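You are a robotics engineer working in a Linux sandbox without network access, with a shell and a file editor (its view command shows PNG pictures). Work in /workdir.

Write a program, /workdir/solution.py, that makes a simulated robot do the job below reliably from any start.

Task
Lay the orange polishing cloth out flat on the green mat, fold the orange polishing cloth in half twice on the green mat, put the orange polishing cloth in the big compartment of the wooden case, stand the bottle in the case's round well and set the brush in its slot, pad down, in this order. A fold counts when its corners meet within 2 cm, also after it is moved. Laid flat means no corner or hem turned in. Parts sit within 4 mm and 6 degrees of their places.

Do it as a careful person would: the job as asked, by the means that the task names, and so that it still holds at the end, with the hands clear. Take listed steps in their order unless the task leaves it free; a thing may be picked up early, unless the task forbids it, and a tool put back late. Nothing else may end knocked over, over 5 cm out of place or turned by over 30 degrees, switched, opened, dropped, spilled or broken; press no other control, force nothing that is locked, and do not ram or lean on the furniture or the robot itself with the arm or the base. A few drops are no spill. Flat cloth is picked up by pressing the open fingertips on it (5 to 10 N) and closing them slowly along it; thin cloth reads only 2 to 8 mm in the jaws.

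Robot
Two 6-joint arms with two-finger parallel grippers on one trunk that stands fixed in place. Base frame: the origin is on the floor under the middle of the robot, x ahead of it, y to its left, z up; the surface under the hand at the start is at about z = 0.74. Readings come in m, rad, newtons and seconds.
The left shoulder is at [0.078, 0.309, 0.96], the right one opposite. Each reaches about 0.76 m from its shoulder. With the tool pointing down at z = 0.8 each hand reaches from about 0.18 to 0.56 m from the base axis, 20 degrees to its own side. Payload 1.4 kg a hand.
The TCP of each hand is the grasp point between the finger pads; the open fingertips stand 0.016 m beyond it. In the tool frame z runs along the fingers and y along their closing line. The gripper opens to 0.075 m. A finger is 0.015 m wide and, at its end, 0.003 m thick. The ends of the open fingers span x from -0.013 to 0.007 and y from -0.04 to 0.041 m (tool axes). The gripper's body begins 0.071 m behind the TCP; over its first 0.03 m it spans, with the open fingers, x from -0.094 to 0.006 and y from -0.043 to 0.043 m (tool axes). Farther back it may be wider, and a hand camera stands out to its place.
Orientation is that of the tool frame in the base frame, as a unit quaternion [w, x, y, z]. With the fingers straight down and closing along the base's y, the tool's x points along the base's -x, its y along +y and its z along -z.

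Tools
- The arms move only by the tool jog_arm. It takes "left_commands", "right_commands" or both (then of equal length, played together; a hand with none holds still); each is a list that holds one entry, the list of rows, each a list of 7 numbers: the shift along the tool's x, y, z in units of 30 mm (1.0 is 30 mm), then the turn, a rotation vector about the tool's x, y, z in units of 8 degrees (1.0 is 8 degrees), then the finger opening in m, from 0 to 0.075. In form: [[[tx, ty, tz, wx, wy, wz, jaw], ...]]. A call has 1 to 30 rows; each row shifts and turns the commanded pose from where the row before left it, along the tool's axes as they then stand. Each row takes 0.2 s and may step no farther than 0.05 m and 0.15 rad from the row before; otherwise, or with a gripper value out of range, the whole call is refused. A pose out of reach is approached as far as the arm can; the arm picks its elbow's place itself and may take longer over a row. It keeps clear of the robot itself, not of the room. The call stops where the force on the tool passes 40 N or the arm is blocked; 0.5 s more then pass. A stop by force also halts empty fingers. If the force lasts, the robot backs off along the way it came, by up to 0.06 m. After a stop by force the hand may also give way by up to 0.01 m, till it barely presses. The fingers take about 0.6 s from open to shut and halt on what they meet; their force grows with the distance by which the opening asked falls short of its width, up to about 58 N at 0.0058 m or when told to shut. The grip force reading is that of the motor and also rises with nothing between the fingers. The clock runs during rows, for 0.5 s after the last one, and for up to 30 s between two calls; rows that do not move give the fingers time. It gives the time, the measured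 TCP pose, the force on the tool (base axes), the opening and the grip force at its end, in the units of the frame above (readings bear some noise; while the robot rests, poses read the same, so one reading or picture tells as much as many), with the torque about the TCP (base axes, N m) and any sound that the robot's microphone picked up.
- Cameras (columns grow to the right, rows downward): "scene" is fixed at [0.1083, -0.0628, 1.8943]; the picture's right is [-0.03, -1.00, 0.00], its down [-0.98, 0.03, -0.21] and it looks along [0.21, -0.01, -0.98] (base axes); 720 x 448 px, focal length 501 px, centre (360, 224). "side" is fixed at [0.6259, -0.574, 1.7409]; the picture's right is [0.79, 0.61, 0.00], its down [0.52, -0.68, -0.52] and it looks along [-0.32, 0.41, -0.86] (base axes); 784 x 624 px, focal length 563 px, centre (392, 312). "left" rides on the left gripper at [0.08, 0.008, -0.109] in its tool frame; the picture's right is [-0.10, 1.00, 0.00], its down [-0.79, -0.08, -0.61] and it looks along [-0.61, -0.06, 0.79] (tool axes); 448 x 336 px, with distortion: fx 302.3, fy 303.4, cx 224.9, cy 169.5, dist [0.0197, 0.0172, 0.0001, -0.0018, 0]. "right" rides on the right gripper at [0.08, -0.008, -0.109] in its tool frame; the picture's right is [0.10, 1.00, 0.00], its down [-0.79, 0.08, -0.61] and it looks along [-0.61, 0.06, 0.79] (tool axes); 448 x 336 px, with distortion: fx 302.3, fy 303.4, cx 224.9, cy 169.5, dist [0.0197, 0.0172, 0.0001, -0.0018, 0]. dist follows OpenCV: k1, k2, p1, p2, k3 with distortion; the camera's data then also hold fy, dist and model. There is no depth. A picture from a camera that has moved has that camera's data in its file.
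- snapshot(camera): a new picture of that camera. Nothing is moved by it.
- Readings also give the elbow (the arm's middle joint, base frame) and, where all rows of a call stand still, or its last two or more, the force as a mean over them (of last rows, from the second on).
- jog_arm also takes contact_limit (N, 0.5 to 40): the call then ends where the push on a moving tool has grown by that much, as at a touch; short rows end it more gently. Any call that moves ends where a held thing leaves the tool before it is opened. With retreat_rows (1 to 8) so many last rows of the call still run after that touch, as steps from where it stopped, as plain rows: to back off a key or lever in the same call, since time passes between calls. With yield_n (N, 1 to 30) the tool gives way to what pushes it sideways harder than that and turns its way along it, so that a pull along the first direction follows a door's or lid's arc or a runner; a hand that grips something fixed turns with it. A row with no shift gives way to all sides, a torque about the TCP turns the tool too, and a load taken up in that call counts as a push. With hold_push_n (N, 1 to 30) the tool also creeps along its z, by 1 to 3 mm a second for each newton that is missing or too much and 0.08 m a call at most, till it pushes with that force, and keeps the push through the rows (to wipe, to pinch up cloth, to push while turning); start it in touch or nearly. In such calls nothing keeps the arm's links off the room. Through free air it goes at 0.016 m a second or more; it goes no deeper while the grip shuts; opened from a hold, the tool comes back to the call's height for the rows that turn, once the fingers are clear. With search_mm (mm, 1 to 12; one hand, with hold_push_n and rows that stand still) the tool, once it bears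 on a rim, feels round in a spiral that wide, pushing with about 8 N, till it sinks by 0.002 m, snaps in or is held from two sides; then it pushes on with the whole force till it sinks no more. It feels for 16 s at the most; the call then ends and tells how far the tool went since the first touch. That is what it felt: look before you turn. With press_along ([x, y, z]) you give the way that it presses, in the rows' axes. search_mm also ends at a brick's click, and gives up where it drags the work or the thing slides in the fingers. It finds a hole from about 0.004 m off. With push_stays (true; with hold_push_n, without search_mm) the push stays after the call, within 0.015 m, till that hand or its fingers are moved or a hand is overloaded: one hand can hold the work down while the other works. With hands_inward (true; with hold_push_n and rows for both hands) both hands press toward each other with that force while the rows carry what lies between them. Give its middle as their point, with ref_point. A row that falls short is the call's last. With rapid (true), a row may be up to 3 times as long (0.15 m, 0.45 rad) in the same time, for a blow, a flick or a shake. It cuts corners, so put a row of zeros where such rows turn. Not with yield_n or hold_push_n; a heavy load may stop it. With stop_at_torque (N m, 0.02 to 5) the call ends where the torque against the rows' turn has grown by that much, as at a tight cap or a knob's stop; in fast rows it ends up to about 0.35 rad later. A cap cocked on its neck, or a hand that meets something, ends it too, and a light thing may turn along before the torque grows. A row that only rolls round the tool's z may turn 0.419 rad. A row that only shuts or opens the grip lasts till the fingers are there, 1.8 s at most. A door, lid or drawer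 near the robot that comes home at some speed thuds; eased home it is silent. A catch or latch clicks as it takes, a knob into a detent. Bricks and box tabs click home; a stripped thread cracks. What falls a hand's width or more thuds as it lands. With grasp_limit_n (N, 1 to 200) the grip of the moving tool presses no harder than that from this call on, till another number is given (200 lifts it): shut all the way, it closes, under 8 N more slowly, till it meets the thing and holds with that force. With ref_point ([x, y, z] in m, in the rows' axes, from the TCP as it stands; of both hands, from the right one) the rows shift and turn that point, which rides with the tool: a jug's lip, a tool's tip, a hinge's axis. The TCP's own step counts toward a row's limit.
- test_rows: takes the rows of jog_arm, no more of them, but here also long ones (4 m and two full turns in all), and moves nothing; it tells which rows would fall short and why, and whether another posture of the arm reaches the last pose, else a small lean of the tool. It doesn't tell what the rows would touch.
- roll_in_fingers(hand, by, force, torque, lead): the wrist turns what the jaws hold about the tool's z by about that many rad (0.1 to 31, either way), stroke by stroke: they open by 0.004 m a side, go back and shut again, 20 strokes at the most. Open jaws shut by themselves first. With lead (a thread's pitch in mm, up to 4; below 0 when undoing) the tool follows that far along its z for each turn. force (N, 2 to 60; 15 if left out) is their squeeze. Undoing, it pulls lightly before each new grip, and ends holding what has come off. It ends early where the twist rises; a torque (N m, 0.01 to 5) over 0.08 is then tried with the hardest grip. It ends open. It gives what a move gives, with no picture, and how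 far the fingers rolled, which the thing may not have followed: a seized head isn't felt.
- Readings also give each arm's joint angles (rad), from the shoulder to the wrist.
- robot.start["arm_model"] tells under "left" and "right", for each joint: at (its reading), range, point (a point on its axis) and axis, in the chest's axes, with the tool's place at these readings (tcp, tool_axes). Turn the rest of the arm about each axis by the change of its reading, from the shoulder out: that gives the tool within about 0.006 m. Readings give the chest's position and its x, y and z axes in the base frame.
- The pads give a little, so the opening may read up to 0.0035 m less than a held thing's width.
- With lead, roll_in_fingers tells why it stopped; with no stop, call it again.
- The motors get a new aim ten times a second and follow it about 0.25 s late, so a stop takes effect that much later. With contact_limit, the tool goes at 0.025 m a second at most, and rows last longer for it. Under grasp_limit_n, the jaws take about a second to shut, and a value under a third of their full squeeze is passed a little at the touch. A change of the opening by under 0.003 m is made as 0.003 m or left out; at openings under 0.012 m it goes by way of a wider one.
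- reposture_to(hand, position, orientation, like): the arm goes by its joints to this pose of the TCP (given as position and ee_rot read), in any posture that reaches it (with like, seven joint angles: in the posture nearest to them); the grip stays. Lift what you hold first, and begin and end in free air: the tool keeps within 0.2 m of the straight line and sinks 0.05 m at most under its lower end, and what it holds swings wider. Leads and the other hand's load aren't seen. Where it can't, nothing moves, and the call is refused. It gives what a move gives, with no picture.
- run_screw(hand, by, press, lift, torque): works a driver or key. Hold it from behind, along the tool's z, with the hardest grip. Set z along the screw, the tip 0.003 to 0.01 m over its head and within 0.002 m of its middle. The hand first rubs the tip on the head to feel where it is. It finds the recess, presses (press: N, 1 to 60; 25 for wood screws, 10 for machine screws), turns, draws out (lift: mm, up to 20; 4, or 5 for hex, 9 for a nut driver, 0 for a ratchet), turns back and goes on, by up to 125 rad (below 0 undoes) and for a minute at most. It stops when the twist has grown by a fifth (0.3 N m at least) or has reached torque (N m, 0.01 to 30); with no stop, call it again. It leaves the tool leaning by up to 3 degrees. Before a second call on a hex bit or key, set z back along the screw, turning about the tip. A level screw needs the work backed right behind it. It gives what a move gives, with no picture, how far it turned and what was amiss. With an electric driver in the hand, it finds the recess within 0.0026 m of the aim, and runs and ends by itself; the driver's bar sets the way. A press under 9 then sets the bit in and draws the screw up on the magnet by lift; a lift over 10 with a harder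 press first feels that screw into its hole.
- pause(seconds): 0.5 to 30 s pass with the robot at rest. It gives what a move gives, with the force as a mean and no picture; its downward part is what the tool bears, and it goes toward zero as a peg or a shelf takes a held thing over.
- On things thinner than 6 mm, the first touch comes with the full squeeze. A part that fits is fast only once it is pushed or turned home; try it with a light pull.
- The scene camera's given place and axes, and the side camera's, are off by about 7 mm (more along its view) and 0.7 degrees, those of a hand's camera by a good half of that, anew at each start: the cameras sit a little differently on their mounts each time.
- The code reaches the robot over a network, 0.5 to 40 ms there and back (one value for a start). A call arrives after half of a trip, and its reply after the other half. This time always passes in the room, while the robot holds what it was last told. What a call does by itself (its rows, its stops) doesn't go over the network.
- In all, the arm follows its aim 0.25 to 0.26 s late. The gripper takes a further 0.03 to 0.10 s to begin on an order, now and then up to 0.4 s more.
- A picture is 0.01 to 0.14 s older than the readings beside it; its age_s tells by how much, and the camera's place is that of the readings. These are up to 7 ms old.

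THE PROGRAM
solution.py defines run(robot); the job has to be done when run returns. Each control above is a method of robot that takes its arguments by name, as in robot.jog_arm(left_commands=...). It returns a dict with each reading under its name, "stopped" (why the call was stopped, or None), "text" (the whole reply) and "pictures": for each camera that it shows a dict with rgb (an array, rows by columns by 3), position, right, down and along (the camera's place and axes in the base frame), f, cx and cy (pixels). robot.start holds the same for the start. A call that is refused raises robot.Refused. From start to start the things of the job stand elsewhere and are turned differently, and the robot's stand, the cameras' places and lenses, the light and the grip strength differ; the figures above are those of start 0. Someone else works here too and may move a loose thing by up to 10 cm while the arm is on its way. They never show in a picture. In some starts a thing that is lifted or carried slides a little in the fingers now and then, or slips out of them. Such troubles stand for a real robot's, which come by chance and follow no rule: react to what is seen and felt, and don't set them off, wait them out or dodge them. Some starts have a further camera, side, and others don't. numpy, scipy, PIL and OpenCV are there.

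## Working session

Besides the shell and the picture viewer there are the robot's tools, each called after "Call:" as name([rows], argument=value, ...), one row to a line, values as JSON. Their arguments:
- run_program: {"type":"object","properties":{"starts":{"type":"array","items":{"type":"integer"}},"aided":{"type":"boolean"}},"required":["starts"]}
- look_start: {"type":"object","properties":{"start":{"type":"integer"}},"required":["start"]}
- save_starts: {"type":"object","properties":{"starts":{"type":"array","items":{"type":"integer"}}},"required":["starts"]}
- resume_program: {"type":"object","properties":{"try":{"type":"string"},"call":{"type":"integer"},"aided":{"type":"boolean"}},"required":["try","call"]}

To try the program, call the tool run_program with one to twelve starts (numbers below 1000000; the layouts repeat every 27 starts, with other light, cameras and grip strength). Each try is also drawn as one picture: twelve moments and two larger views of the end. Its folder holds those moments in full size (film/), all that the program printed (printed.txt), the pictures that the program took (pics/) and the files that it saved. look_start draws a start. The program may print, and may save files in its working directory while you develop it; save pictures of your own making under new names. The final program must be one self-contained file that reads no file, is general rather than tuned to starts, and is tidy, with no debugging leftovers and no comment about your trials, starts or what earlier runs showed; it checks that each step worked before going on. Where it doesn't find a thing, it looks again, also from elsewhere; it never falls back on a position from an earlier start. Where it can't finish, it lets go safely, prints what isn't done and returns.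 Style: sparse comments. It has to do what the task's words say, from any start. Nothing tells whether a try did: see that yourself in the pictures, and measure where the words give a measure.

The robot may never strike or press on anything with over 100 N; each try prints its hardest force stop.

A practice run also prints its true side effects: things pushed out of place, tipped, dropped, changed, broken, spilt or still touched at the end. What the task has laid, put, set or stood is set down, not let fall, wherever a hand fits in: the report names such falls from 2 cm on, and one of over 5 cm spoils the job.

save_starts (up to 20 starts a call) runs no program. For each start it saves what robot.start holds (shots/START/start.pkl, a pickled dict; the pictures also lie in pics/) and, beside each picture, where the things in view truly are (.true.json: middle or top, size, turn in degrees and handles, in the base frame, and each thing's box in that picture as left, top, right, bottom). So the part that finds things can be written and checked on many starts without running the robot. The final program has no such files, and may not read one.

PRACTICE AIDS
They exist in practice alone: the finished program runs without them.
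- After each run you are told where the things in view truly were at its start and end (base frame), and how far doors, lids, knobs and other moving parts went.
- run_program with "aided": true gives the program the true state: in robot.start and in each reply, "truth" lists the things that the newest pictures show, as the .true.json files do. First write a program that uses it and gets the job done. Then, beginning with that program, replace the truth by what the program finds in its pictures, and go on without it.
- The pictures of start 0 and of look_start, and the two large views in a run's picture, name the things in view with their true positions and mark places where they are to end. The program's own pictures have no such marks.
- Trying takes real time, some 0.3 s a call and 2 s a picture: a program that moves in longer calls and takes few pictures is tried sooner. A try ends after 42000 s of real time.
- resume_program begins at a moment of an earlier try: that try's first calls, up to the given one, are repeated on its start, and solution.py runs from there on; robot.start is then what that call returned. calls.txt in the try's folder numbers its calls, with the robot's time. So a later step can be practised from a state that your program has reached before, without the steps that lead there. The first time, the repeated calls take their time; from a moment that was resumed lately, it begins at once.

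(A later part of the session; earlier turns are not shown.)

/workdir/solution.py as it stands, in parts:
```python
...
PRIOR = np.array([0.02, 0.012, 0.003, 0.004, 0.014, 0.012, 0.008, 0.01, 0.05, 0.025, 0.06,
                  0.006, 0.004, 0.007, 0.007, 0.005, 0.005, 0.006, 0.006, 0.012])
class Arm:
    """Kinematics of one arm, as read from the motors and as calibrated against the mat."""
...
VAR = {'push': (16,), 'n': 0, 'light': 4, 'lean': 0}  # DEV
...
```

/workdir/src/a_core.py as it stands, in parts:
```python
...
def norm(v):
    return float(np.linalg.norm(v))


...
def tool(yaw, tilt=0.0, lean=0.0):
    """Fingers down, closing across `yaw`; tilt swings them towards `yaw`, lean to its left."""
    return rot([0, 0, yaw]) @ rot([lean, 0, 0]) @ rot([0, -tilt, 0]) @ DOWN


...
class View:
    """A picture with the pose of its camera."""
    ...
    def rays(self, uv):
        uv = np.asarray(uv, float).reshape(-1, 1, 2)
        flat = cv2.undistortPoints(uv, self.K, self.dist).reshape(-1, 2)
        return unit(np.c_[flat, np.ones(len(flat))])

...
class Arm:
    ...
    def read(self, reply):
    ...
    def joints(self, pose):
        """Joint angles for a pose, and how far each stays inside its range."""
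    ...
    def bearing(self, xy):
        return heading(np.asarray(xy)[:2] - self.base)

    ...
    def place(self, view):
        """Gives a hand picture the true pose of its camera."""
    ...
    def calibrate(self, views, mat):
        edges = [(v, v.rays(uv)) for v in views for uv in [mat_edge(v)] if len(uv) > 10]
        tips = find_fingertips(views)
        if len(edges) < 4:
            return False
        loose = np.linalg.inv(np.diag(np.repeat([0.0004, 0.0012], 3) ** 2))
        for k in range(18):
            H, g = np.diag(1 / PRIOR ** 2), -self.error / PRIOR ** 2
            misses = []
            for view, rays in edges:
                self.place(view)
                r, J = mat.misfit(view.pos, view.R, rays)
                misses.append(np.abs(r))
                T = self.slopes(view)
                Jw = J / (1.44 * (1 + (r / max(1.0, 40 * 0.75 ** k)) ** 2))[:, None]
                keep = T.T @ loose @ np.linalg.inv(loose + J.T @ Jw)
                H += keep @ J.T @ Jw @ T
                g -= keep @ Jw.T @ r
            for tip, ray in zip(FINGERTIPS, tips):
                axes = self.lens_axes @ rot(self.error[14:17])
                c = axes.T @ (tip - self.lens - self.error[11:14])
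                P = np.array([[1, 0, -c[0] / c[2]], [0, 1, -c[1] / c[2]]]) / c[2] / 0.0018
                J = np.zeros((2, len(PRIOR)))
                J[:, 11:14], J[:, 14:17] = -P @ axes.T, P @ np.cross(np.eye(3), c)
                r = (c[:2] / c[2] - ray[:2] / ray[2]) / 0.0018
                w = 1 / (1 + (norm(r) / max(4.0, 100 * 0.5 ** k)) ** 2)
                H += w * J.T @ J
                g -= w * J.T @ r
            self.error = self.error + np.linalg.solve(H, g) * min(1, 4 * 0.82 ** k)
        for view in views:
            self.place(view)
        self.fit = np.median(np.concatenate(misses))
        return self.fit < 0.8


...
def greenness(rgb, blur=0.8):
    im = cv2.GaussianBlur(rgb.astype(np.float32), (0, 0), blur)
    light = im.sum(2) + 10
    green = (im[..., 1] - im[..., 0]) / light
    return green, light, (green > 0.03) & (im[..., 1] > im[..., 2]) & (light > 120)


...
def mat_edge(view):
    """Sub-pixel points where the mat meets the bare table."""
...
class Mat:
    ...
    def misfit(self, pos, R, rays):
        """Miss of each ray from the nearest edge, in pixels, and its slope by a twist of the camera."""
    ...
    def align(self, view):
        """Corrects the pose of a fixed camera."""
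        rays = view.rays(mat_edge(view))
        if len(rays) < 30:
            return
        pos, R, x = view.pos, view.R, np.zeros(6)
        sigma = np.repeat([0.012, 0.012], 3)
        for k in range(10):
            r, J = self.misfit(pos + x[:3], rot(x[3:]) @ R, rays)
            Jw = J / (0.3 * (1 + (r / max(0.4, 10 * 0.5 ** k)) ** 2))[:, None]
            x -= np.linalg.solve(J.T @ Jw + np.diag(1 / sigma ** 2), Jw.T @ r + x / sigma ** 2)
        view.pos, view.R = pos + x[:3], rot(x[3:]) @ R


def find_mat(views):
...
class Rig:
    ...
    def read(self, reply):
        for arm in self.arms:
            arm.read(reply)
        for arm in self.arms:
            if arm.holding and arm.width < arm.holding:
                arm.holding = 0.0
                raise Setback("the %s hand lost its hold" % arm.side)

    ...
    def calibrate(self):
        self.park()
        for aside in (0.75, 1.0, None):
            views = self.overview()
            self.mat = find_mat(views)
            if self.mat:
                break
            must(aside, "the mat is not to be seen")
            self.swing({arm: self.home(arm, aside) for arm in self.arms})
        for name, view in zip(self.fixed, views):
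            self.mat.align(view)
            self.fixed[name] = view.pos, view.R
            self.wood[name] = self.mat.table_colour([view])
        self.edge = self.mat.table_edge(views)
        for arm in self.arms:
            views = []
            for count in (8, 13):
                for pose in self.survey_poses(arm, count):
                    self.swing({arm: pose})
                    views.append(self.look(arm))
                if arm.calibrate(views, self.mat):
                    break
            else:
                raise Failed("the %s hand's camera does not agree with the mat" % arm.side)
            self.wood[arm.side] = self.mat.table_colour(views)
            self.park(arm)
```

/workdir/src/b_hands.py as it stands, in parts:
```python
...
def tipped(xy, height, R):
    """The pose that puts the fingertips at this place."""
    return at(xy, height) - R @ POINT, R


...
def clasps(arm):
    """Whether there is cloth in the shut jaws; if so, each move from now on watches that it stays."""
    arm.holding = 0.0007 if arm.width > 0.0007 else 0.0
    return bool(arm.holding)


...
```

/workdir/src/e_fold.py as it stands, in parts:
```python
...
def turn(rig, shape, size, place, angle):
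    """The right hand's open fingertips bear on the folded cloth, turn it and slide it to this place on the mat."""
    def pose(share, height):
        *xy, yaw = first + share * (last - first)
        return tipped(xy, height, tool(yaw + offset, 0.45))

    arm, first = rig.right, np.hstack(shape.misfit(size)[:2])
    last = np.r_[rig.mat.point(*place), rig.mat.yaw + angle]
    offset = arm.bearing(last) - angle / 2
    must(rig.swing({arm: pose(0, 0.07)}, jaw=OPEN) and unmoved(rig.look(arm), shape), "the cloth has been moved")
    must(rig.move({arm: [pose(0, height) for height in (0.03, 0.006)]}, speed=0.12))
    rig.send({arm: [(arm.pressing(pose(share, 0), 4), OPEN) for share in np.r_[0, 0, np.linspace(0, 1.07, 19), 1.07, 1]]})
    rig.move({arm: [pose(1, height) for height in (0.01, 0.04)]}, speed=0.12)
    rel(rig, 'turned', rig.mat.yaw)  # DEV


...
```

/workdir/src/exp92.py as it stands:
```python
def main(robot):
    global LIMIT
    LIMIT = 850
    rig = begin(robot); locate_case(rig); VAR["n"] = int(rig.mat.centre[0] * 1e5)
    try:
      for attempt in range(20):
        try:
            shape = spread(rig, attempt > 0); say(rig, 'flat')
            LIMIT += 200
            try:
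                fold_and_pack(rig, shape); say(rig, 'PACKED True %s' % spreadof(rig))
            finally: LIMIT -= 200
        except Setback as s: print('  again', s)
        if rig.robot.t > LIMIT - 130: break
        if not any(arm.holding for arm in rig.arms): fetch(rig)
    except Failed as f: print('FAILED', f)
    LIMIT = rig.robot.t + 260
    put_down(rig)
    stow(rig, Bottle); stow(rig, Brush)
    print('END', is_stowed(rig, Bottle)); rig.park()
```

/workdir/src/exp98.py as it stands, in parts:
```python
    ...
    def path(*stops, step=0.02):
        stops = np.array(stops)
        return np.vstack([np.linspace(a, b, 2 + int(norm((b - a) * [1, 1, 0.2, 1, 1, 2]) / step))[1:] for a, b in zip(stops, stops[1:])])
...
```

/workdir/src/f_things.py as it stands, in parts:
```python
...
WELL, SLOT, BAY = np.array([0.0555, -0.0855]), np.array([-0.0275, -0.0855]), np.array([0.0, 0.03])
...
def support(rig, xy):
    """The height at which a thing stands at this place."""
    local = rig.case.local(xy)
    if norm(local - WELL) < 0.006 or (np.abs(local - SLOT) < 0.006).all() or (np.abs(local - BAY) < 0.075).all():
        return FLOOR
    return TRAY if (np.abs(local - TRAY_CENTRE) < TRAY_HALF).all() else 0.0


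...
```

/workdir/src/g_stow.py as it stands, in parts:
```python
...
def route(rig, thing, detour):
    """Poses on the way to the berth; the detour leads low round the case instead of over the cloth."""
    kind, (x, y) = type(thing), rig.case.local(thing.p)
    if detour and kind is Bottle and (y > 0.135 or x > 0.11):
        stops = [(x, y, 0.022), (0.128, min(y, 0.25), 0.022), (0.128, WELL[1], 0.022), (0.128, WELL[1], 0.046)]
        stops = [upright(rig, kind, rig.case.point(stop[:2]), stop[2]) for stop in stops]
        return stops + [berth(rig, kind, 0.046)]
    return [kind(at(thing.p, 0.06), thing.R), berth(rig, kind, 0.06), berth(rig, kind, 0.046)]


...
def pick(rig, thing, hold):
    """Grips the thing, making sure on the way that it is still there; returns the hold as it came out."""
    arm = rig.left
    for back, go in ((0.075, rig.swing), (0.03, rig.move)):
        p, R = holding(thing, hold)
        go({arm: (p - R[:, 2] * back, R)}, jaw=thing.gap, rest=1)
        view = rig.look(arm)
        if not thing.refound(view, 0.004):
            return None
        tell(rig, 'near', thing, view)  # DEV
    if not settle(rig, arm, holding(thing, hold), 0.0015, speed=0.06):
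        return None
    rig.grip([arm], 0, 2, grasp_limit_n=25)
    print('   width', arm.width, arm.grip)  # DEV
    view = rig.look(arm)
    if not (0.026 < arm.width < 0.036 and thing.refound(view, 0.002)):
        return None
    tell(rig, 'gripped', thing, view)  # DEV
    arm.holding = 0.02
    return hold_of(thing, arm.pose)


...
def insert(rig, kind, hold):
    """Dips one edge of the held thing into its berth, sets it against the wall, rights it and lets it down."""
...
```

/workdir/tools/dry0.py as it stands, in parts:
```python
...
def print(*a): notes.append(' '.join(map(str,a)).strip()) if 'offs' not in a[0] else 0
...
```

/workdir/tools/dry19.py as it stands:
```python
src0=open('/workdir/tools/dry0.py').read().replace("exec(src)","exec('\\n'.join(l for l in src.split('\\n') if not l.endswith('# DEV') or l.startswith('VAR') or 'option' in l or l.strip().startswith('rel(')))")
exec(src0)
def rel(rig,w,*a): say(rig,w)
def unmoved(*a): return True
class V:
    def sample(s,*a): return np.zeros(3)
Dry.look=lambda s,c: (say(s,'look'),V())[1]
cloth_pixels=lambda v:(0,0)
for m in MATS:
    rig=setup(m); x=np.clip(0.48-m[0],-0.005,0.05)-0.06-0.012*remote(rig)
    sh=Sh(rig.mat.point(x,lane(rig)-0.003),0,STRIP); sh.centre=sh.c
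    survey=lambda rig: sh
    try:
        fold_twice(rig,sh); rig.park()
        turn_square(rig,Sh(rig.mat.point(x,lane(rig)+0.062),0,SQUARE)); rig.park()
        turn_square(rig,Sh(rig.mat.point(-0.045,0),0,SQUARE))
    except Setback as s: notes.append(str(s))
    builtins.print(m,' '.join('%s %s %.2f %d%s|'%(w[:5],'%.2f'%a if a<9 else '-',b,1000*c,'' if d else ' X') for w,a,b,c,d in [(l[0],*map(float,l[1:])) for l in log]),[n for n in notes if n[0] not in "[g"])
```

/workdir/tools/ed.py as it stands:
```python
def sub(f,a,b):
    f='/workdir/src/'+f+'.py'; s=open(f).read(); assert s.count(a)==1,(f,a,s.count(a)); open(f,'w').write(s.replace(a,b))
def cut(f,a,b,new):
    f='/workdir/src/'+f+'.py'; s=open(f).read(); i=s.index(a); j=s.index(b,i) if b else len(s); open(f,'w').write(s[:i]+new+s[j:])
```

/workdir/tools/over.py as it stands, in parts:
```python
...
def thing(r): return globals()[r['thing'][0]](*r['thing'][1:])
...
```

View /workdir/view/t.png

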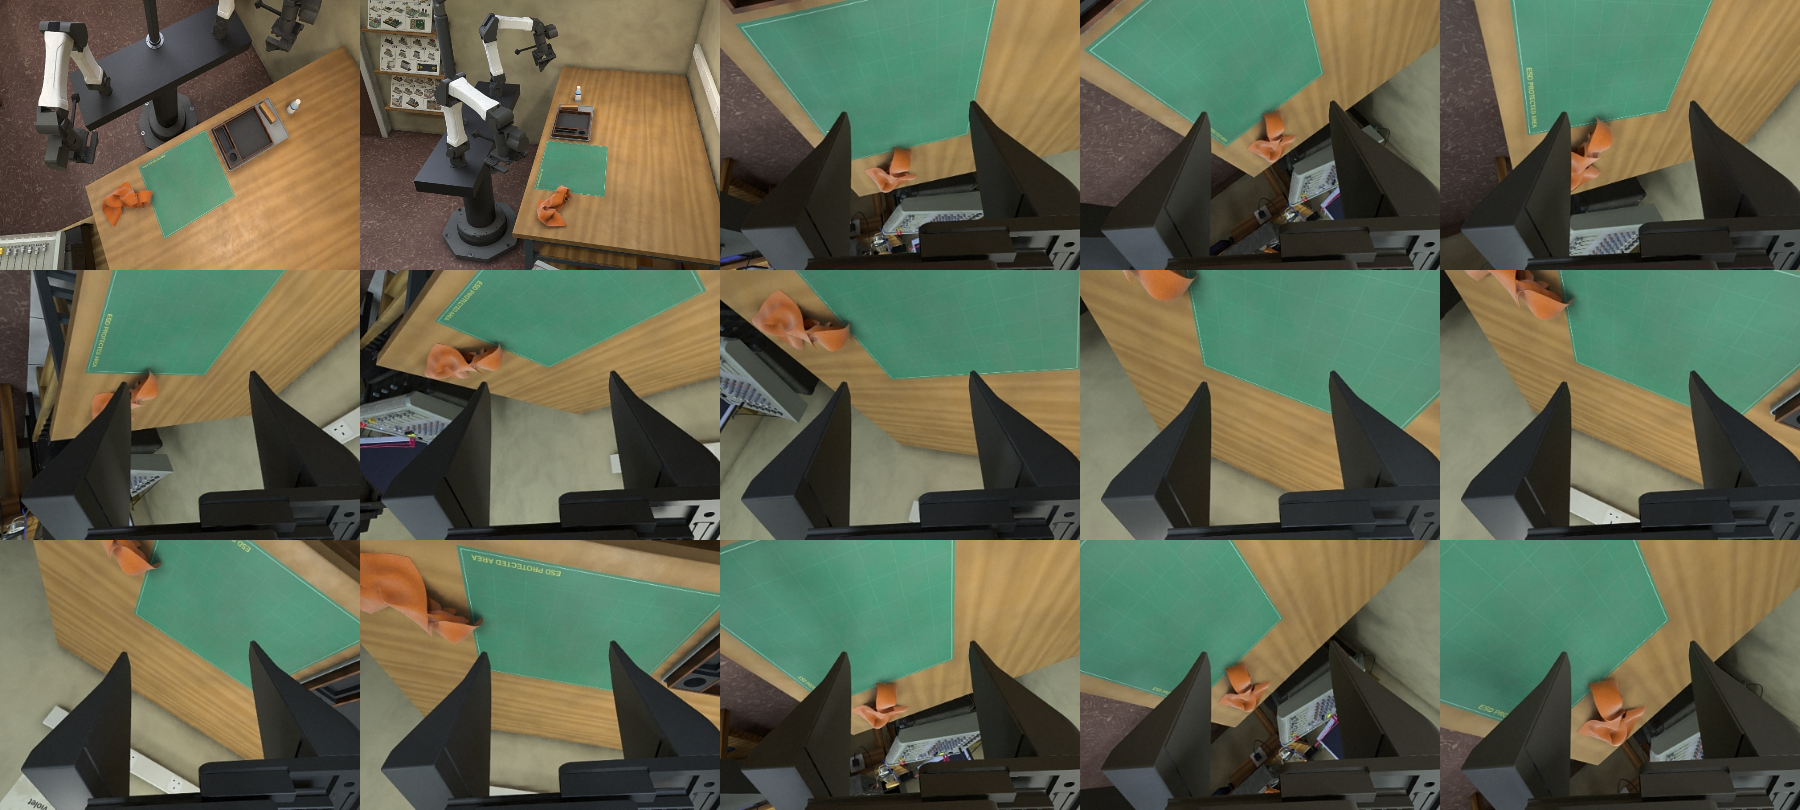

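```bash
cd /workdir && cat tools/lib.py; cat runs/241_start117/pics/010_left.json; sed -n '/^def find_mat/,/^class Rig/p' src/a_core.py; sed -n '/^class View/,/    def calibrate/p' src/a_core.py | head -190; cat > /tmp/t.py <<'E'
import sys; sys.path.insert(0,'/workdir/tools')
from lib import *
class V: pass
for f in sorted(glob.glob('/workdir/runs/241_start117/pics/*.png'))[4:18]:
    v=V(); v.rgb=cv2.imread(f)[...,::-1]
    g=greenness(v.rgb)[0]
    print(f[-14:],len(mat_edge(v)),np.percentile(g[g<-0.05],[10,50,90]).round(3))
E
python3 /tmp/t.py
```

```text
import pickle,glob
_s=''.join(open('/workdir/src/%s.py'%p).read() for p in 'a_core b_hands c_see d_spread e_fold f_things g_stow'.split())
exec(_s)
def mk(d):
    v=View.__new__(View); v.__dict__.update(d); return v
def recs(d,*labels):
    for f in sorted(glob.glob(d+'/d[0-9]*.pkl')):
        r=pickle.load(open(f,'rb'))
        if r['label'] in labels: r['run']=d.rstrip('/').split('/')[-1].replace('_start',':'); yield r
def sheet(ims,cols,name='t'):
    ims=list(ims)
    while len(ims)%cols: ims.append(ims[0]*0)
    cv2.imwrite('/workdir/view/%s.png'%name,np.vstack([np.hstack(ims[i:i+cols]) for i in range(0,len(ims),cols)]))
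def mm(v): return np.round(np.asarray(v)*1000).astype(int).tolist()
{"position": [0.3673, 0.0627, 1.0635], "right": [0.9214, 0.1381, 0.3632], "down": [-0.1498, -0.7363, 0.6598], "along": [0.3586, -0.6624, -0.6578], "f": 302.3, "cx": 224.9, "cy": 169.5, "fy": 303.4, "dist": [0.0197, 0.0172, 0.0001, -0.0018, 0], "model": "radial", "age_s": 0.02}def find_mat(views):
    fits = []
    for view in views:
        grid = Grid([0.5, 0.0], 0.6, 0.004)
        seen = largest(ndi.binary_opening(view.sample(greenness(view.rgb)[2], grid.points()) > 0.5))
        if seen.sum() * grid.step ** 2 < 0.5 * 4 * MAT_HALF.prod():
            continue
        centre, size, angle = cv2.minAreaRect(grid.xy[seen].astype(np.float32))
        if np.abs(np.sort(size) - 2 * MAT_HALF).max() < 0.025:
            yaw = np.radians(angle) + (np.pi / 2 if size[0] > size[1] else 0)
            fits.append([*centre, wrap(yaw, np.pi)])
    if fits:
        x, y, yaw = np.mean(fits, 0)
        return Mat([x, y], yaw)
    return None


# ---------------------------------------------------------------- motion

class Rig:
class View:
    """A picture with the pose of its camera."""

    def __init__(self, pic):
        self.rgb = np.asarray(pic["rgb"])
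        self.pos = np.array(pic["position"], float)
        axes = np.array([pic["right"], pic["down"], pic["along"]], float).T
        self.R = Rotation.from_matrix(axes).as_matrix()
        self.K = np.array([[pic["f"], 0, pic["cx"] - 0.5],
                           [0, pic.get("fy", pic["f"]), pic["cy"] - 0.5], [0, 0, 1]], float)
        self.dist = np.array(pic.get("dist", np.zeros(5)), float)
        self.hidden = np.zeros(self.rgb.shape[:2], np.uint8)

    def hide(self, points):
        hull = cv2.convexHull(np.round(self.project(points)).astype(np.int32))
        cv2.fillConvexPoly(self.hidden, hull, 1)
        cv2.polylines(self.hidden, [hull], True, 1, 4)

    def tones(self, pixels):
        tones = chroma(self.rgb, 0.6 * pixels) * np.float32([2, 1.5, 1])
        return np.where(self.hidden[..., None], np.nan, tones)

    def rays(self, uv):
        uv = np.asarray(uv, float).reshape(-1, 1, 2)
        flat = cv2.undistortPoints(uv, self.K, self.dist).reshape(-1, 2)
        return unit(np.c_[flat, np.ones(len(flat))])

    def hit(self, uv, height=0.0):
        d = self.rays(uv) @ self.R.T
        return self.pos + d * ((TABLE + height - self.pos[2]) / np.minimum(d[:, 2], -1e-3))[:, None]

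    def project(self, points):
        c = (np.asarray(points, float) - self.pos) @ self.R
        z = np.maximum(c[..., 2], 1e-3)
        x, y = np.clip(c[..., 0] / z, -3, 3), np.clip(c[..., 1] / z, -3, 3)
        k1, k2, p1, p2, k3 = self.dist
        r2 = np.minimum(x * x + y * y, 1.5)
        gain = 1 + r2 * (k1 + r2 * (k2 + r2 * k3))
        u = x * gain + 2 * p1 * x * y + p2 * (r2 + 2 * x * x)
        v = y * gain + p1 * (r2 + 2 * y * y) + 2 * p2 * x * y
        uv = np.stack([u * self.K[0, 0] + self.K[0, 2], v * self.K[1, 1] + self.K[1, 2]], -1)
        uv[c[..., 2] < 1e-3] = -1e4
        return uv

    def sample(self, image, points, fill=0.0):
        """Values of `image` where these 3-D points (a 2-D array of them) appear."""
        uv = self.project(points).astype(np.float32)
        return cv2.remap(image.astype(np.float32), uv[..., 0], uv[..., 1], cv2.INTER_LINEAR,
                         borderValue=(fill,) * 4)


class Grid:
    """A square raster on the table: rows run along x, columns along y."""

    def __init__(self, centre, half, step):
        self.step = step
        self.origin = np.array(centre[:2], float) - half
        n = int(round(2 * half / step)) + 1
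        self.xy = self.origin + np.stack(np.mgrid[:n, :n], -1) * step

    def points(self, height=0.0):
        return np.dstack([self.xy, np.full(self.xy.shape[:2], TABLE + height)])

    def cell(self, xy):
        return (np.asarray(xy, float)[..., :2] - self.origin) / self.step

    def value(self, image, xy):
        c = self.cell(xy)
        flat = ndi.map_coordinates(image.astype(np.float32), c.reshape(-1, 2).T, order=1)
        return flat.reshape(c.shape[:-1])


# ---------------------------------------------------------------- arms

REST = np.array([0, 0, np.pi / 2, np.pi / 2, np.pi / 2, 0])
LOW = np.array([-2.58, -1.53, 0.50, -1.535, 0.035, -2.059])
HIGH = np.array([2.58, 2.05, 3.05, 1.535, 3.106, 2.059])
WRIST = np.array([-0.044, 0, -0.1663])
FINGERTIPS = np.array([[0.0056, -0.0396, TIP], [0.0056, 0.0396, TIP]])
FINGER = [np.array([(x, y, z) for z, low, high, thick in part for x in (low, high) for y in (0, thick)]) for part in (
    ((TIP, -0.013, 0.007, 0.004), (-0.005, -0.02, 0.008, 0.008)),
    ((-0.005, -0.02, 0.008, 0.008), (-0.07, -0.04, 0.02, 0.03)))]
SAG = np.radians([0, 0.033, 0.06, 0.22, 0.2, 0])
STIFFNESS = np.array([80, 80, 80, 10, 10, 10])
PLAY = np.radians([0, 0, 0, 0.08, 0.14, 0])
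# base shift and tilt, six joint zeros, camera shift and turn, the base's own share of shift and yaw
PRIOR = np.array([0.02, 0.012, 0.003, 0.004, 0.014, 0.012, 0.008, 0.01, 0.05, 0.025, 0.06,
                  0.006, 0.004, 0.007, 0.007, 0.005, 0.005, 0.006, 0.006, 0.012])


class Arm:
    """Kinematics of one arm, as read from the motors and as calibrated against the mat."""

    def __init__(self, side, start):
        self.side = side
        self.sign = s = 1 if side == "left" else -1
        self.base = np.array([0.06, 0.3 * s])
        self.pivots = np.array([[0.06, 0, 0.9191], [0.08, 0, 0.96], [0.08, 0, 1.224], [0.325, 0, 1.284],
                                [0.3645, 0, 1.21], [0.325, 0, 1.1747]]) + [0, 0.3 * s, 0]
        self.axes = np.array([[0, 0, -s], [0, 1, 0], [0, 1, 0], [0, 1, 0], [s, 0, 0], [0, 0, s]], float)
        self.rest_tcp = np.array([0.281, 0.3 * s, 1.0437])
        self.lens = np.array([0.0802, 0.0078, -0.1102] if s > 0 else [0.0792, -0.0067, -0.1089])
        self.lens_axes = rot(np.radians([-28.45, -31.36, 91.71] if s > 0 else [-30.55, -27.72, 81.04]))
        self.error = np.zeros(len(PRIOR))
        self.jaw = OPEN
        self.holding = 0.0
        self.body = 0.0
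        self.astray = False
        self.read(start)
        self.command = self.reading

    def read(self, reply):
        w, x, y, z = reply[self.side + "_ee_rot"]
        self.reading = (np.array(reply[self.side + "_position"], float),
                        Rotation.from_quat([x, y, z, w]).as_matrix())
        self.q = np.array(reply[self.side + "_joint angles"], float)[[0, 1, 3, 4, 5, 6]]
        self.width = reply[self.side + "_grip_width"]
        self.grip = reply[self.side + "_grasp_force"]
        self.force = np.array(reply.get(self.side + "_mean force", reply[self.side + "_wrist_force"]), float)

    def chain(self, q, R=np.eye(3), t=np.zeros(3)):
        pivots, axes = np.zeros((6, 3)), np.zeros((6, 3))
        for i, (o, a) in enumerate(zip(self.pivots, self.axes)):
            pivots[i], axes[i] = R @ o + t, R @ a
            turn = rot(a * (q[i] - REST[i]))
            R, t = R @ turn, t + R @ (o - turn @ o)
        return (R @ self.rest_tcp + t, R @ DOWN), pivots, axes

    def joints(self, pose):
        """Joint angles for a pose, and how far each stays inside its range."""
        p, R = pose
        w = p + R @ WRIST - [*self.base, 0.96]
        yaw = np.arctan2(w[1], w[0])
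        M = rot([0, 0, -yaw]) @ R @ DOWN
        pitch, swing = np.arctan2(M[0, 2], M[2, 2]), np.arcsin(np.clip(-M[1, 2], -1, 1))
        roll = np.arctan2(M[1, 0], M[1, 1])
        r, z = np.hypot(w[0], w[1]) - 0.02 + 0.074 * np.sin(pitch), w[2] + 0.074 * np.cos(pitch)
        upper, fore = 0.264, np.hypot(0.245, 0.06)
        c = (r * r + z * z - upper ** 2 - fore ** 2) / (2 * upper * fore)
        bend = np.arccos(np.clip(c, -1, 1))
        shoulder = np.arctan2(r, z) - np.arctan2(fore * np.sin(bend), upper + fore * np.cos(bend))
        elbow = bend - np.arctan2(0.245, 0.06)
        s = self.sign
        q = np.array([-s * yaw, shoulder, elbow, pitch - shoulder - elbow, s * swing, s * roll]) + REST
        slack = q - LOW
        slack[2] = 1.07 * (0.966 - c)
        return q, np.minimum(slack, HIGH - q)

    def true_chain(self, q):
        (p, R), o, a = self.chain(q)
        wrist = p + R @ WRIST
        masses = np.array([1.2, 1.0, 0.45, 0.4, 0.35, 0.75])
        centres = np.array([(o[1] + o[2]) / 2, (o[2] + o[3]) / 2, o[3], (o[3] + wrist) / 2, wrist,
                            p + R @ [-0.035, 0, -0.09]])
        load = np.zeros(6)
        for i, first in ((1, 0), (2, 1), (3, 3), (4, 4)):
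            arm = masses[first:] @ (centres[first:] - o[i])
            load[i] = 9.81 * (a[i, 1] * arm[0] - a[i, 0] * arm[1])
        e = self.error
        # Of the base's error, less shows as the elbow straightens; the mat's share of it stays.
        own, tilt = np.array([e[6:9] @ [-0.084, 0.18, 0.24] + e[17], e[18], e[2]]), np.array([e[3], e[4], 0])
        lever, slip = np.cross(a[2], o[3] - o[2]), own + np.cross(tilt, o[3] - o[0])
        shown = (1 + (slip @ (o[3] - o[1]) / (0.155 * abs(lever @ (o[3] - o[1])) + 1e-5)) ** 20) ** -0.05
        R = rot(shown * tilt - (1 - shown) * e[19] * UP)
        q = q + e[5:11] + SAG * load + PLAY * np.tanh(load / 0.1)
        return self.chain(q, R, e[:3] - (1 - shown) * own + o[0] - R @ o[0])

    def true(self, pose):
        """Where the tool really is when the motors read `pose`."""
        q = self.joints(pose)[0]
        (p0, R0), (p1, R1) = self.chain(q)[0], self.true_chain(q)[0]
        return p1 + pose[0] - p0, R1 @ rot(rotvec(R0.T @ pose[1]))

    def nominal(self, pose):
        guess = pose
        for _ in range(6):
            p, R = self.true(guess)
            guess = guess[0] + pose[0] - p, rot(rotvec(pose[1] @ R.T @ guess[1]))
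            if norm(pose[0] - p) < 0.0005:
                break
        return guess

    def margin(self, pose):
        rough = self.joints(pose)[1].min()
        return self.joints(self.nominal(pose))[1].min() if -0.2 < rough < 0.35 else rough

    @property
    def pose(self):
        return self.true(self.reading)

/002_scene.png 160 [-0.126 -0.098 -0.078]
s/003_side.png 162 [-0.12  -0.097 -0.075]
s/005_left.png 173 [-0.105 -0.073 -0.054]
s/008_left.png 139 [-0.105 -0.071 -0.055]
s/010_left.png 149 [-0.085 -0.075 -0.057]
s/012_left.png 131 [-0.109 -0.077 -0.061]
s/014_left.png 135 [-0.104 -0.077 -0.067]
s/017_left.png 118 [-0.146 -0.078 -0.069]
s/019_left.png 105 [-0.085 -0.078 -0.071]
s/021_left.png 104 [-0.104 -0.078 -0.07 ]
s/023_left.png 154 [-0.09  -0.079 -0.063]
s/026_left.png 237 [-0.199 -0.078 -0.062]
s/029_left.png 135 [-0.107 -0.074 -0.054]
s/031_left.png 91 [-0.116 -0.074 -0.057]
```

```bash
cd /workdir && sed -n '/    def aim/,/    def calibrate/p' src/a_core.py | head -70;  sed -n '/    def grip/,/    def survey_poses/p' src/a_core.py
```

```text
    def aim(self):
        return self.true(self.command)

    def pressing(self, pose, newtons, point=(0, 0, TIP)):
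        """The command under which this point of the tool at `pose` bears straight down with this force."""
        q = self.joints(self.nominal(pose))[0]
        (p, R), o, a = self.chain(q)
        return self.chain(q - newtons * np.cross(a, p + R @ point - o)[:, 2] / STIFFNESS)[0]

    def bearing(self, xy):
        return heading(np.asarray(xy)[:2] - self.base)

    def camera(self, pose):
        e = self.error
        return pose[0] + pose[1] @ (self.lens + e[11:14]), pose[1] @ self.lens_axes @ rot(e[14:17])

    def place(self, view):
        """Gives a hand picture the true pose of its camera."""
        if not hasattr(view, "reading"):
            R = view.R @ self.lens_axes.T
            view.reading = (view.pos - R @ self.lens, R)
        view.tool = self.true(view.reading)
        view.pos, view.R = self.camera(view.tool)
        return view

    def slopes(self, view):
        """The twist of the camera for a change of each part of the error."""
        q, error, twists = self.joints(view.reading)[0], self.error, []
        p0, R0 = self.camera(self.true_chain(q)[0])
        for self.error in error + 1e-4 * np.eye(len(error)):
            p, R = self.camera(self.true_chain(q)[0])
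            twists.append([*(p - p0), *(R @ R0.T)[[2, 0, 1], [1, 2, 0]]])
        self.error = error
        return np.array(twists).T / 1e-4

    def calibrate(self, views, mat):
    def grip(self, arms, jaw, rows=1, **options):
        return self.send({arm: [(arm.command, arm.jaw + (jaw - arm.jaw) * (k + 1) / rows) for k in range(rows)]
                          for arm in arms}, **options)

    def look(self, camera):
        name = camera.side if isinstance(camera, Arm) else camera
        view = View(self.robot.snapshot(camera=name)["pictures"][name])
        view.wood = self.wood.get(name)
        if isinstance(camera, Arm):
            camera.place(view)
            view.hidden[262:, 70:] = 1
            for side, part in product((1, -1), FINGER):
                view.hide(view.tool[0] + ((part + [0, camera.width / 2, 0]) * [1, side, 1]) @ view.tool[1].T)
        elif self.fixed[name] is not None:
            view.pos, view.R = self.fixed[name]
        return view

    def overview(self):
        return [self.look(name) for name in self.fixed]

    def home(self, arm, aside=0.52):
        return np.r_[arm.base + 0.242 * way(aside * arm.sign), 0.98], tool((aside - 0.07) * arm.sign, 0.1)

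    def park(self, *arms):
        """A halted call leaves the commanded pose in doubt; at home it is set anew."""
        arms = arms or self.arms
        if self.swing({arm: self.home(arm) for arm in arms}):
            for arm in (arm for arm in arms if arm.astray or norm(arm.reading[0] - arm.command[0]) > 0.015):
                x, y, z, w = Rotation.from_matrix(arm.command[1]).as_quat()
                with suppress(self.robot.Refused):
                    self.read(self.robot.reposture_to(hand=arm.side, position=arm.command[0].tolist(),
                                                      orientation=[w, x, y, z], like=np.insert(arm.q, 2, 0).tolist()))
                    arm.astray = False

    def survey_poses(self, arm, count):
```

Call:
save_starts(starts=[117])

```text
shots/117: start.pkl, pics/000_scene.true.json, pics/000_right.true.json, pics/000_left.true.json, pics/000_side.true.json
```

```bash
cd /workdir && cat > tools/cal117.py <<'E'
import sys,json; sys.path.insert(0,'/workdir/tools')
from lib import *
np.set_printoptions(precision=1,suppress=True,linewidth=200)
def load(f):
    d=json.load(open(f[:-3]+'json')); d['rgb']=cv2.imread(f)[...,::-1].copy(); return View(d)
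start=pickle.load(open('/workdir/shots/117/start.pkl','rb'))
for D in sys.argv[1:]:
  fs=sorted(glob.glob('/workdir/runs/%s/pics/0[0-6]*.png'%D)); fs=[f for f in fs if '/000' not in f]
  ov=[load(f) for f in fs[:2] if 'left' not in f]
  mat=find_mat(ov); print(D,mat.centre*1000,np.degrees(mat.yaw),[(find_mat([v]).centre*1000,round(np.degrees(find_mat([v]).yaw),1)) for v in ov])
  for n in (10,25) if '117' in D else (10,):
    arm=Arm('left',start); views=[arm.place(load(f)) for f in fs if 'left' in f][:n]
    ok=arm.calibrate(views,mat); print(ok,'%.2f'%arm.fit,arm.error/PRIOR)
    print('   ',np.array([np.median(np.abs(mat.misfit(v.pos,v.R,v.rays(mat_edge(v)))[0])) for v in views]))
    print('   ',np.array([arm.joints(v.reading)[0][2] for v in views]))
E
python3 tools/cal117.py 241_start117 241_start131 241_start116 241_start113 241_start109
```

```text
241_start117 [ 531. -117.] 0.0 [(array([ 532., -102.]), np.float64(0.0)), (array([ 530., -132.]), np.float64(0.0))]
False 111.73 [ -0.5   3.8 -10.5   1.5   6.2  -2.4  13.3   9.8   3.2   2.    2.  -29.3  -1.6  34.2  -6.7  -0.2  -0.5   0.3  -1.9   6.3]
    [199.8  90.3  94.9 173.1 265.1  42.1   8.   70.4  71.2 114.1]
    [0.7 1.2 0.9 1.4 1.8 1.3 0.9 1.4 1.  0.6]
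False 50.14 [ 11.3  16.7 -34.7   1.8   0.4  37.2  26.1  17.2  -9.8  -6.5  -0.1  -7.9   0.4  18.4 -82.2 -12.  -12.1  21.9 -20.3  -8.5]Traceback (most recent call last):
  File "/workdir/tools/cal117.py", line 14, in <module>
    print('   ',np.array([np.median(np.abs(mat.misfit(v.pos,v.R,v.rays(mat_edge(v)))[0])) for v in views]))
                                                                ~~~~~~^^^^^^^^^^^^^
  File "<string>", line 103, in rays
cv2.error: OpenCV(4.12.0) /io/opencv/modules/calib3d/src/undistort.dispatch.cpp:347: error: (-215:Assertion failed) CV_IS_MAT(_src) && CV_IS_MAT(_dst) && (_src->rows == 1 || _src->cols == 1) && (_dst->rows == 1 || _dst->cols == 1) && _src->cols + _src->rows - 1 == _dst->rows + _dst->cols - 1 && (CV_MAT_TYPE(_src->type) == CV_32FC2 || CV_MAT_TYPE(_src->type) == CV_64FC2) && (CV_MAT_TYPE(_dst->type) == CV_32FC2 || CV_MAT_TYPE(_dst->type) == CV_64FC2) in function 'cvUndistortPointsInternal'
```

```bash
cd /workdir && python3 - <<'E'
exec(open('tools/ed.py').read())
sub('a_core',"            self.error = self.error + np.linalg.solve(H, g) * min(1, 4 * 0.82 ** k)\n","""            step = np.linalg.solve(H, g)
            if k < 6: print(k, '%.1f %.1f' % (np.median(np.concatenate(misses)), norm(r)), step / PRIOR)  #TMP
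            self.error = self.error + step * min(1, 4 * 0.82 ** k, 1.5 / np.abs(step / PRIOR).max())
""")
E
python3 tools/cal117.py 241_start117 241_start131 241_start116 2>&1 | cut -c1-170 | head -50
```

```text
241_start117 [ 531. -117.] 0.0 [(array([ 532., -102.]), np.float64(0.0)), (array([ 530., -132.]), np.float64(0.0))]
0 24.1 15.4 [  0.6   1.9 -26.1 -22.  -14.7   3.7 -10.5  38.8  -6.   -1.6   0.4   3.7  -0.7  -0.7 -12.5   1.9  -3.7   0.    0.    0. ]
1 23.4 15.5 [  0.8   2.  -22.5 -20.2 -12.7   4.3  -8.9  33.4  -5.3  -1.3   0.5   3.1  -0.7  -0.6 -10.6   1.6  -3.   -0.    0.    0. ]
2 23.0 15.5 [  0.9   2.  -18.3 -16.4 -10.7   4.5  -8.3  28.7  -4.8  -1.1   0.6   2.5  -0.7  -0.4  -8.2   1.2  -2.7  -0.    0.   -0. ]
3 22.3 15.5 [  1.    2.1 -14.3 -13.3  -8.5   4.8  -7.7  23.6  -4.   -0.8   0.7   2.2  -0.5  -0.3  -6.3   0.8  -2.   -0.    0.1  -0. ]
4 21.2 15.5 [  1.2   1.9 -11.  -10.5  -6.3   5.3  -8.1  18.9  -3.2  -0.4   0.8   2.2   0.   -0.1  -5.1  -0.4  -2.1  -6.   12.3  -0.1]
5 20.0 16.1 [  2.1   1.5 -12.6  -6.1  -8.3   6.   -8.6  19.6  -3.   -1.1   1.2   4.7   0.3  -1.7  -8.3  -0.5  -1.   -6.4  -4.4   1.4]
False 3.45 [-0.1  1.5 -0.1 -1.7 -1.5  2.9 -0.8  3.1 -2.6 -0.   0.6  1.3 -0.3 -1.4 -1.  -1.  -1.2  0.6  2.   1.6]
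    [3.7 2.9 1.  3.5 5.1 3.3 4.3 6.4 4.  1.7]
    [0.7 1.2 0.9 1.4 1.8 1.3 0.9 1.4 1.  0.6]
0 26.2 15.4 [  1.1   4.2 -32.6 -16.6 -13.3   7.1  -7.3  24.4  -4.4  -1.5   0.4   5.    0.   -2.2 -13.3   1.6  -9.3   0.    0.    0. ]
1 25.2 16.4 [  1.1   3.9 -26.6 -14.6 -11.6   6.8  -6.1  22.3  -4.2  -1.2   0.5   4.2  -0.1  -1.8 -11.1   1.4  -8.4   0.    0.    0. ]
2 24.3 17.4 [  1.1   3.6 -19.2 -11.4  -8.9   6.4  -5.2  19.5  -4.   -0.9   0.4   3.6   0.   -1.5  -9.1   0.9  -7.6  10.   -6.7   4.7]
3 23.0 18.6 [  1.1   2.9 -13.6  -8.4  -6.3   5.6  -5.4  16.7  -3.6  -0.6   0.3   3.2   0.4  -1.2  -7.6   0.1  -6.5   1.8  -1.8  -0.4]
4 21.9 20.5 [ 0.9  2.  -7.7 -4.3 -3.4  4.4 -6.3 13.2 -3.  -0.3  0.2  3.   1.4 -0.8 -6.1 -1.5 -5.2  4.9 -1.   3. ]
5 20.2 24.0 [ 0.5  1.4 -1.3 -1.3 -1.   3.3 -5.7 10.6 -2.8 -0.1  0.2  2.4  1.6 -0.5 -3.9 -2.6 -2.9  2.7  0.   1.6]
False 1.45 [-0.7 -0.1  1.  -0.8 -0.1 -0.  -0.7  2.9 -2.9 -0.3  0.1  1.1 -0.4 -1.2 -0.8 -1.3 -0.4  2.2 -0.1  0. ]
Traceback (most recent call last):
  File "/workdir/tools/cal117.py", line 14, in <module>
    print('   ',np.array([np.median(np.abs(mat.misfit(v.pos,v.R,v.rays(mat_edge(v)))[0])) for v in views]))
                                                                ~~~~~~^^^^^^^^^^^^^
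  File "<string>", line 103, in rays
cv2.error: OpenCV(4.12.0) /io/opencv/modules/calib3d/src/undistort.dispatch.cpp:347: error: (-215:Assertion failed) CV_IS_MAT(_src) && CV_IS_MAT(_dst) && (_src->rows == 1
```

```bash
cd /workdir && python3 - <<'E'
exec(open('tools/ed.py').read())
cut('a_core',"            step = np.linalg.solve(H, g)\n","        for view in views:\n            self.place(view)\n        self.fit","""            step = np.linalg.solve(H, g)
            self.error = self.error + step * min(1, 4 * 0.85 ** k, 3 / np.abs(step / PRIOR).max())
""")
sub('a_core',"Jw = J / (1.44 * (1 + (r / max(1.0, 40 * 0.75 ** k)) ** 2))[:, None]","Jw = J / (1.44 * (max(1.0, 40 * 0.7 ** k) ** 2 + r ** 2))[:, None]")
sub('a_core',"        for k in range(18):\n            H, g","        self.error = np.zeros(len(PRIOR))\n        for k in range(22):\n            H, g")
E
sed -i "/    print('   '/d" tools/cal117.py; cat >> tools/cal117.py <<'E'
  try:
    st=pickle.load(open('/workdir/runs/%s/state.pkl'%D,'rb')); print('old      ',st[min(st)]['arms'][0][0]/PRIOR)
  except Exception as e: pass
E
python3 tools/cal117.py $(ls runs | grep ^241_) 2>&1 | cut -c1-170 | head -50
```

```text
241_start108 [ 474. -162.] 0.0 [(array([ 472., -160.]), np.float64(0.0)), (array([ 476., -164.]), np.float64(0.0))]
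True 0.21 [-0.6 -0.4  0.1 -0.3 -0.4  0.6  0.1 -1.5 -0.7  0.8  0.9 -0.8 -0.1  0.1 -0.8  0.3  0.   0.2 -0.1  0. ]
old       [-0.6 -0.4  0.1 -0.3 -0.4  0.6  0.1 -1.5 -0.7  0.8  0.9 -0.8 -0.1  0.1 -0.8  0.3 -0.   0.2 -0.1  0. ]
241_start109 [ 522. -166.] 0.0 [(array([ 516., -158.]), np.float64(0.0)), (array([ 528., -174.]), np.float64(0.0))]
True 0.21 [-0.2 -0.6  0.3  0.2 -0.9  0.3  0.4 -0.2 -0.1  0.2  1.2  0.8  0.6 -0.6 -0.2  0.9  0.8 -0.  -0.  -0. ]
old       [-0.2 -0.6  0.3  0.2 -0.9  0.3  0.4 -0.2 -0.1  0.2  1.2  0.8  0.6 -0.6 -0.2  0.9  0.8 -0.  -0.  -0. ]
241_start110 [526.  -4.] 0.0 [(array([522.,  -6.]), np.float64(0.0)), (array([530.,  -2.]), np.float64(0.0))]
True 0.23 [-0.3  0.1 -0.2  0.5 -1.1 -0.4  0.7 -0.8 -0.6 -0.7 -0.5  0.6 -0.1 -0.1  0.  -0.   0.2  0.2 -0.1 -0. ]
old       [-0.3  0.1 -0.2  0.5 -1.1 -0.3  0.7 -0.9 -0.6 -0.7 -0.5  0.6 -0.1 -0.1  0.  -0.   0.2  0.3  0.4 -0.2]
241_start113 [468.  41.] 0.0 [(array([462.,  38.]), np.float64(0.0)), (array([474.,  44.]), np.float64(0.0))]
True 0.20 [-0.2 -0.3 -0.4 -0.4  0.1  0.3 -1.  -0.6  0.4  1.   1.1 -0.5  1.1  0.3 -0.2  0.6  0.5 -0.   0.  -0. ]
old       [-0.2 -0.3 -0.4 -0.4  0.1  0.3 -1.  -0.6  0.4  1.   1.1 -0.5  1.1  0.3 -0.2  0.6  0.5 -0.   0.  -0. ]
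241_start114 [ 484. -110.] 0.0 [(array([ 488., -114.]), np.float64(0.0)), (array([ 480., -106.]), np.float64(0.0))]
True 0.25 [ 1.  -0.5 -0.7  0.6 -1.1 -0.2  0.6  0.   0.8  0.3  0.5  0.  -1.3 -0.2 -0.8  0.9  0.7  0.2 -0.2 -0.1]
old       [ 0.9 -0.5 -0.8  0.6 -1.1 -0.3  0.6 -0.   0.8  0.3  0.5  0.  -1.3 -0.2 -0.8  0.9  0.7  0.  -0.  -0. ]
241_start116 [427. -58.] 0.0 [(array([422., -58.]), np.float64(0.0)), (array([432., -58.]), np.float64(0.0))]
True 0.28 [ 1.  -0.2 -1.2  1.  -0.5 -0.3 -0.  -0.5  1.5 -0.5 -0.3 -0.3  0.1  0.   0.4  0.  -1.4  0.5  0.1  0.1]
old       [ 1.  -0.2 -1.2  1.  -0.5 -0.3 -0.  -0.5  1.5 -0.5 -0.3 -0.3  0.1  0.   0.4  0.  -1.4  0.5  0.1  0.1]
241_start117 [ 531. -117.] 0.0 [(array([ 532., -102.]), np.float64(0.0)), (array([ 530., -132.]), np.float64(0.0))]
True 0.20 [-1.1 -1.3  0.6  0.1 -1.1 -0.9  1.1 -0.9 -2.2 -0.3  0.2  0.3 -1.1 -0.3 -0.2 -0.4  0.   0.1 -1.  -0.1]
True 0.28 [-1.1 -1.2  1.1  0.6 -1.  -0.7  1.2 -0.7 -2.2 -0.3  0.3  0.3 -1.1 -0.3 -0.2 -0.3  0.1  0.3 -1.1  0. ]
241_start122 [531. -52.] 0.0 [(array([532., -48.]), np.float64(0.0)), (array([530., -56.]), np.float64(0.0))]
True 0.17 [-0.   0.7 -0.3  1.4 -1.  -1.1  0.2 -0.5 -0.5 -2.2  0.6 -0.7  0.8  0.4  0.2  0.1 -0.1 -0.2 -0.2 -0.4]
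old       [-0.   0.7 -0.3  1.4 -1.  -1.1  0.2 -0.5 -0.5 -2.2  0.6 -0.7  0.8  0.4  0.1  0.1 -0.1 -0.2 -0.2 -0.4]
241_start124 [ 443. -101.] 0.0 [(array([ 456., -102.]), np.float64(0.0)), (array([ 430., -100.]), np.float64(0.0))]
True 0.24 [ 1.2  0.6 -0.1  1.1 -1.  -0.6  0.6 -0.1  0.4 -1.2  0.2  0.8  0.2 -0.1  0.2  0.3 -0.3  0.  -0.   0. ]
old       [ 1.2  0.6 -0.1  1.1 -1.  -0.6  0.6 -0.1  0.4 -1.2  0.2  0.8  0.2 -0.   0.2  0.2 -0.3  0.  -0.   0. ]
241_start128 [432. -10.] 0.0 [(array([438., -14.]), np.float64(0.0)), (array([426.,  -6.]), np.float64(0.0))]
True 0.16 [ 0.1 -0.3 -0.4  0.3 -0.9 -0.8 -0.  -0.6 -0.4 -0.8  0.6  0.2  0.1  0.5  0.6 -0.8  0.3 -0.   0.  -0. ]
old       [ 0.1 -0.3 -0.4  0.3 -0.9 -0.8 -0.  -0.6 -0.4 -0.8  0.6  0.2  0.1  0.5  0.6 -0.8  0.3 -0.   0.  -0. ]
241_start129 [566. -54.] 0.0 [(array([562., -52.]), np.float64(0.0)), (array([570., -56.]), np.float64(0.0))]
True 0.24 [-1.4  0.4 -0.  -1.1 -1.4  0.4  1.  -0.7 -1.4  0.4  1.1 -0.7 -0.2  1.   0.  -0.3  0.   0.2  0.2 -1.2]
old       [-1.4  0.4  0.  -1.1 -1.4  0.4  1.  -0.7 -1.5  0.4  1.1 -0.7 -0.2  1.   0.  -0.3  0.   0.2  0.2 -1.2]
241_start131 [ 523.8 -104.2] 0.4546911120414728 [(array([525.6, -98.4]), np.float64(0.9)), (array([ 522., -110.]), np.float64(0.0))]
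True 0.24 [-0.5 -0.5 -0.1  0.4 -1.  -0.6  0.3 -0.4 -0.5  0.4 -0.5  0.7  0.5 -0.9 -0.6 -0.2  0.2 -0.   0.  -0. ]
old       [-0.5 -0.5 -0.1  0.4 -1.  -0.6  0.3 -0.4 -0.5  0.4 -0.5  0.7  0.5 -0.9 -0.6 -0.2  0.2 -0.   0.  -0. ]
```

```bash
cd /workdir && python3 - <<'E'
exec(open('tools/ed.py').read())
sub('a_core',"""        rays = view.rays(mat_edge(view))
        if len(rays) < 30:
            return
        pos, R, x = view.pos, view.R, np.zeros(6)""","""        edge = mat_edge(view)
        if len(edge) < 30:
            return
        rays, pos, R, x = view.rays(edge), view.pos, view.R, np.zeros(6)""")
sub('a_core',"for count in (8, 13):","for count in (8, 11, 14):")
sub('a_core',"""        for arm in self.arms:
            if arm.holding and arm.width < arm.holding:
""","""        slipped = "left the tool" in (reply["stopped"] or "")
        for arm in self.arms:
            if arm.holding and arm.width < arm.holding or slipped and arm.holding == SOLID:
""")
sub('a_core',"class Arm:\n","class Arm:\n")
sub('a_core',"STIFFNESS = ","# the least opening at which the jaws still hold cloth, or a solid thing\nCLOTH, SOLID = 0.0007, 0.02\nSTIFFNESS = ")
sub('b_hands',"arm.holding = 0.0007 if arm.width > 0.0007 else 0.0","arm.holding = CLOTH if arm.width > CLOTH else 0.0")
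sub('g_stow',"arm.holding = 0.02","arm.holding = SOLID")
sub('g_stow',"""        stops = [(x, y, 0.022), (0.128, min(y, 0.25), 0.022), (0.128, WELL[1], 0.022), (0.128, WELL[1], 0.046)]
""","""        low = 0.022 if support(rig, thing.p) or y < 0.23 and x < 0.11 else 0.012
        stops = [(x, y, low), (0.128, min(y, 0.25), low), (0.128, WELL[1], low), (0.128, WELL[1], 0.046)]
""")
sub('e_fold',"""        return tipped(xy, height, tool(yaw + offset, 0.45))
""","""        return tipped(xy, height, tool(yaw + offset, tilt))
""")
sub('e_fold',"""    offset = arm.bearing(last) - angle / 2
""","""    offset, tilt = arm.bearing(last) - angle / 2, np.interp(norm(first[:2] - arm.base), (0.53, 0.57), (0.45, 0.6))
""")
sub('exp92','; VAR["n"] = int(rig.mat.centre[0] * 1e5)','')
sub('b_hands',[l for l in open('src/b_hands.py') if 'jog' in l and 'DEV' in l][0],'')
E
grep -n "CLOTH\b\|0\.0007" src/[a-h]_*.py; python3 tools/dry19.py | cut -c1-15,100-230; python3 tools/build.py ALL exp92
```

```text
src/a_core.py:163:CLOTH, SOLID = 0.0007, 0.02
src/b_hands.py:164:    arm.holding = CLOTH if arm.width > CLOTH else 0.0
src/c_see.py:54:        self.cost += (self.rough / 0.0007) ** 2 + 10 * (1 - self.known) + sum(0.03 / n for n in self.lengths)
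src/d_spread.py:51:    close = Shape([view], Grid(xy, 0.09, 0.0007), rig.obstacles)
(0.475, -0.155)1 0.13 316| turne - 0.92 350| look 0.31 0.31 445| turne - 0.95 447| ['end 44 0 option 11 0.10']
(0.525, -0.155)f reach']
(0.525, -0.005)1 0.14 252| turne - 0.23 256| look 0.31 0.31 323| turne - 0.44 328| ['end 40 -3 option 0 0.10']
(0.475, 0.045)  0.17 244| turne - 0.39 249| look 0.31 0.31 271| turne - 0.49 276| ['end 48 4 option 0 0.10']
(0.475, -0.105) 0.12 306| turne - 0.70 311| look 0.31 0.31 402| turne - 1.04 405| ['end 44 0 option 2 0.10']
(0.425, -0.055)1 0.15 266| turne - 0.53 271| look 0.31 0.31 348| turne - 0.98 350| ['end 52 0 option 0 0.10']
(0.525, -0.105)0.13 309| turne - 0.54 314| look 0.31 0.31 409| turne - 0.77 413| ['end 40 -3 option 5 0.10']
(0.475, -0.005)1 0.16 249| turne - 0.41 254| look 0.31 0.31 315| turne - 0.71 319| ['end 48 4 option 0 0.10']
(0.525, -0.055)1 0.11 269| turne - 0.28 274| look 0.31 0.31 366| turne - 0.62 370| ['end 44 0 option 1 0.10']
(0.475, -0.055)1 0.12 263| turne - 0.48 269| look 0.31 0.31 358| turne - 0.89 363| ['end 52 0 option 0 0.10']
(0.425, -0.105) 0.17 309| turne - 0.74 313| look 0.31 0.31 390| turne - 0.84 392| ['end 40 -3 option 2 0.10']
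(0.425, -0.005)1 0.14 252| turne - 0.46 257| look 0.31 0.31 306| turne - 0.95 307| ['end 48 4 option 0 0.10']
(0.575, -0.055)0.11 267| turne - 0.14 271| look 0.31 0.28 379| turne - 0.32 383| ['end 44 0 option 5 0.10']
```

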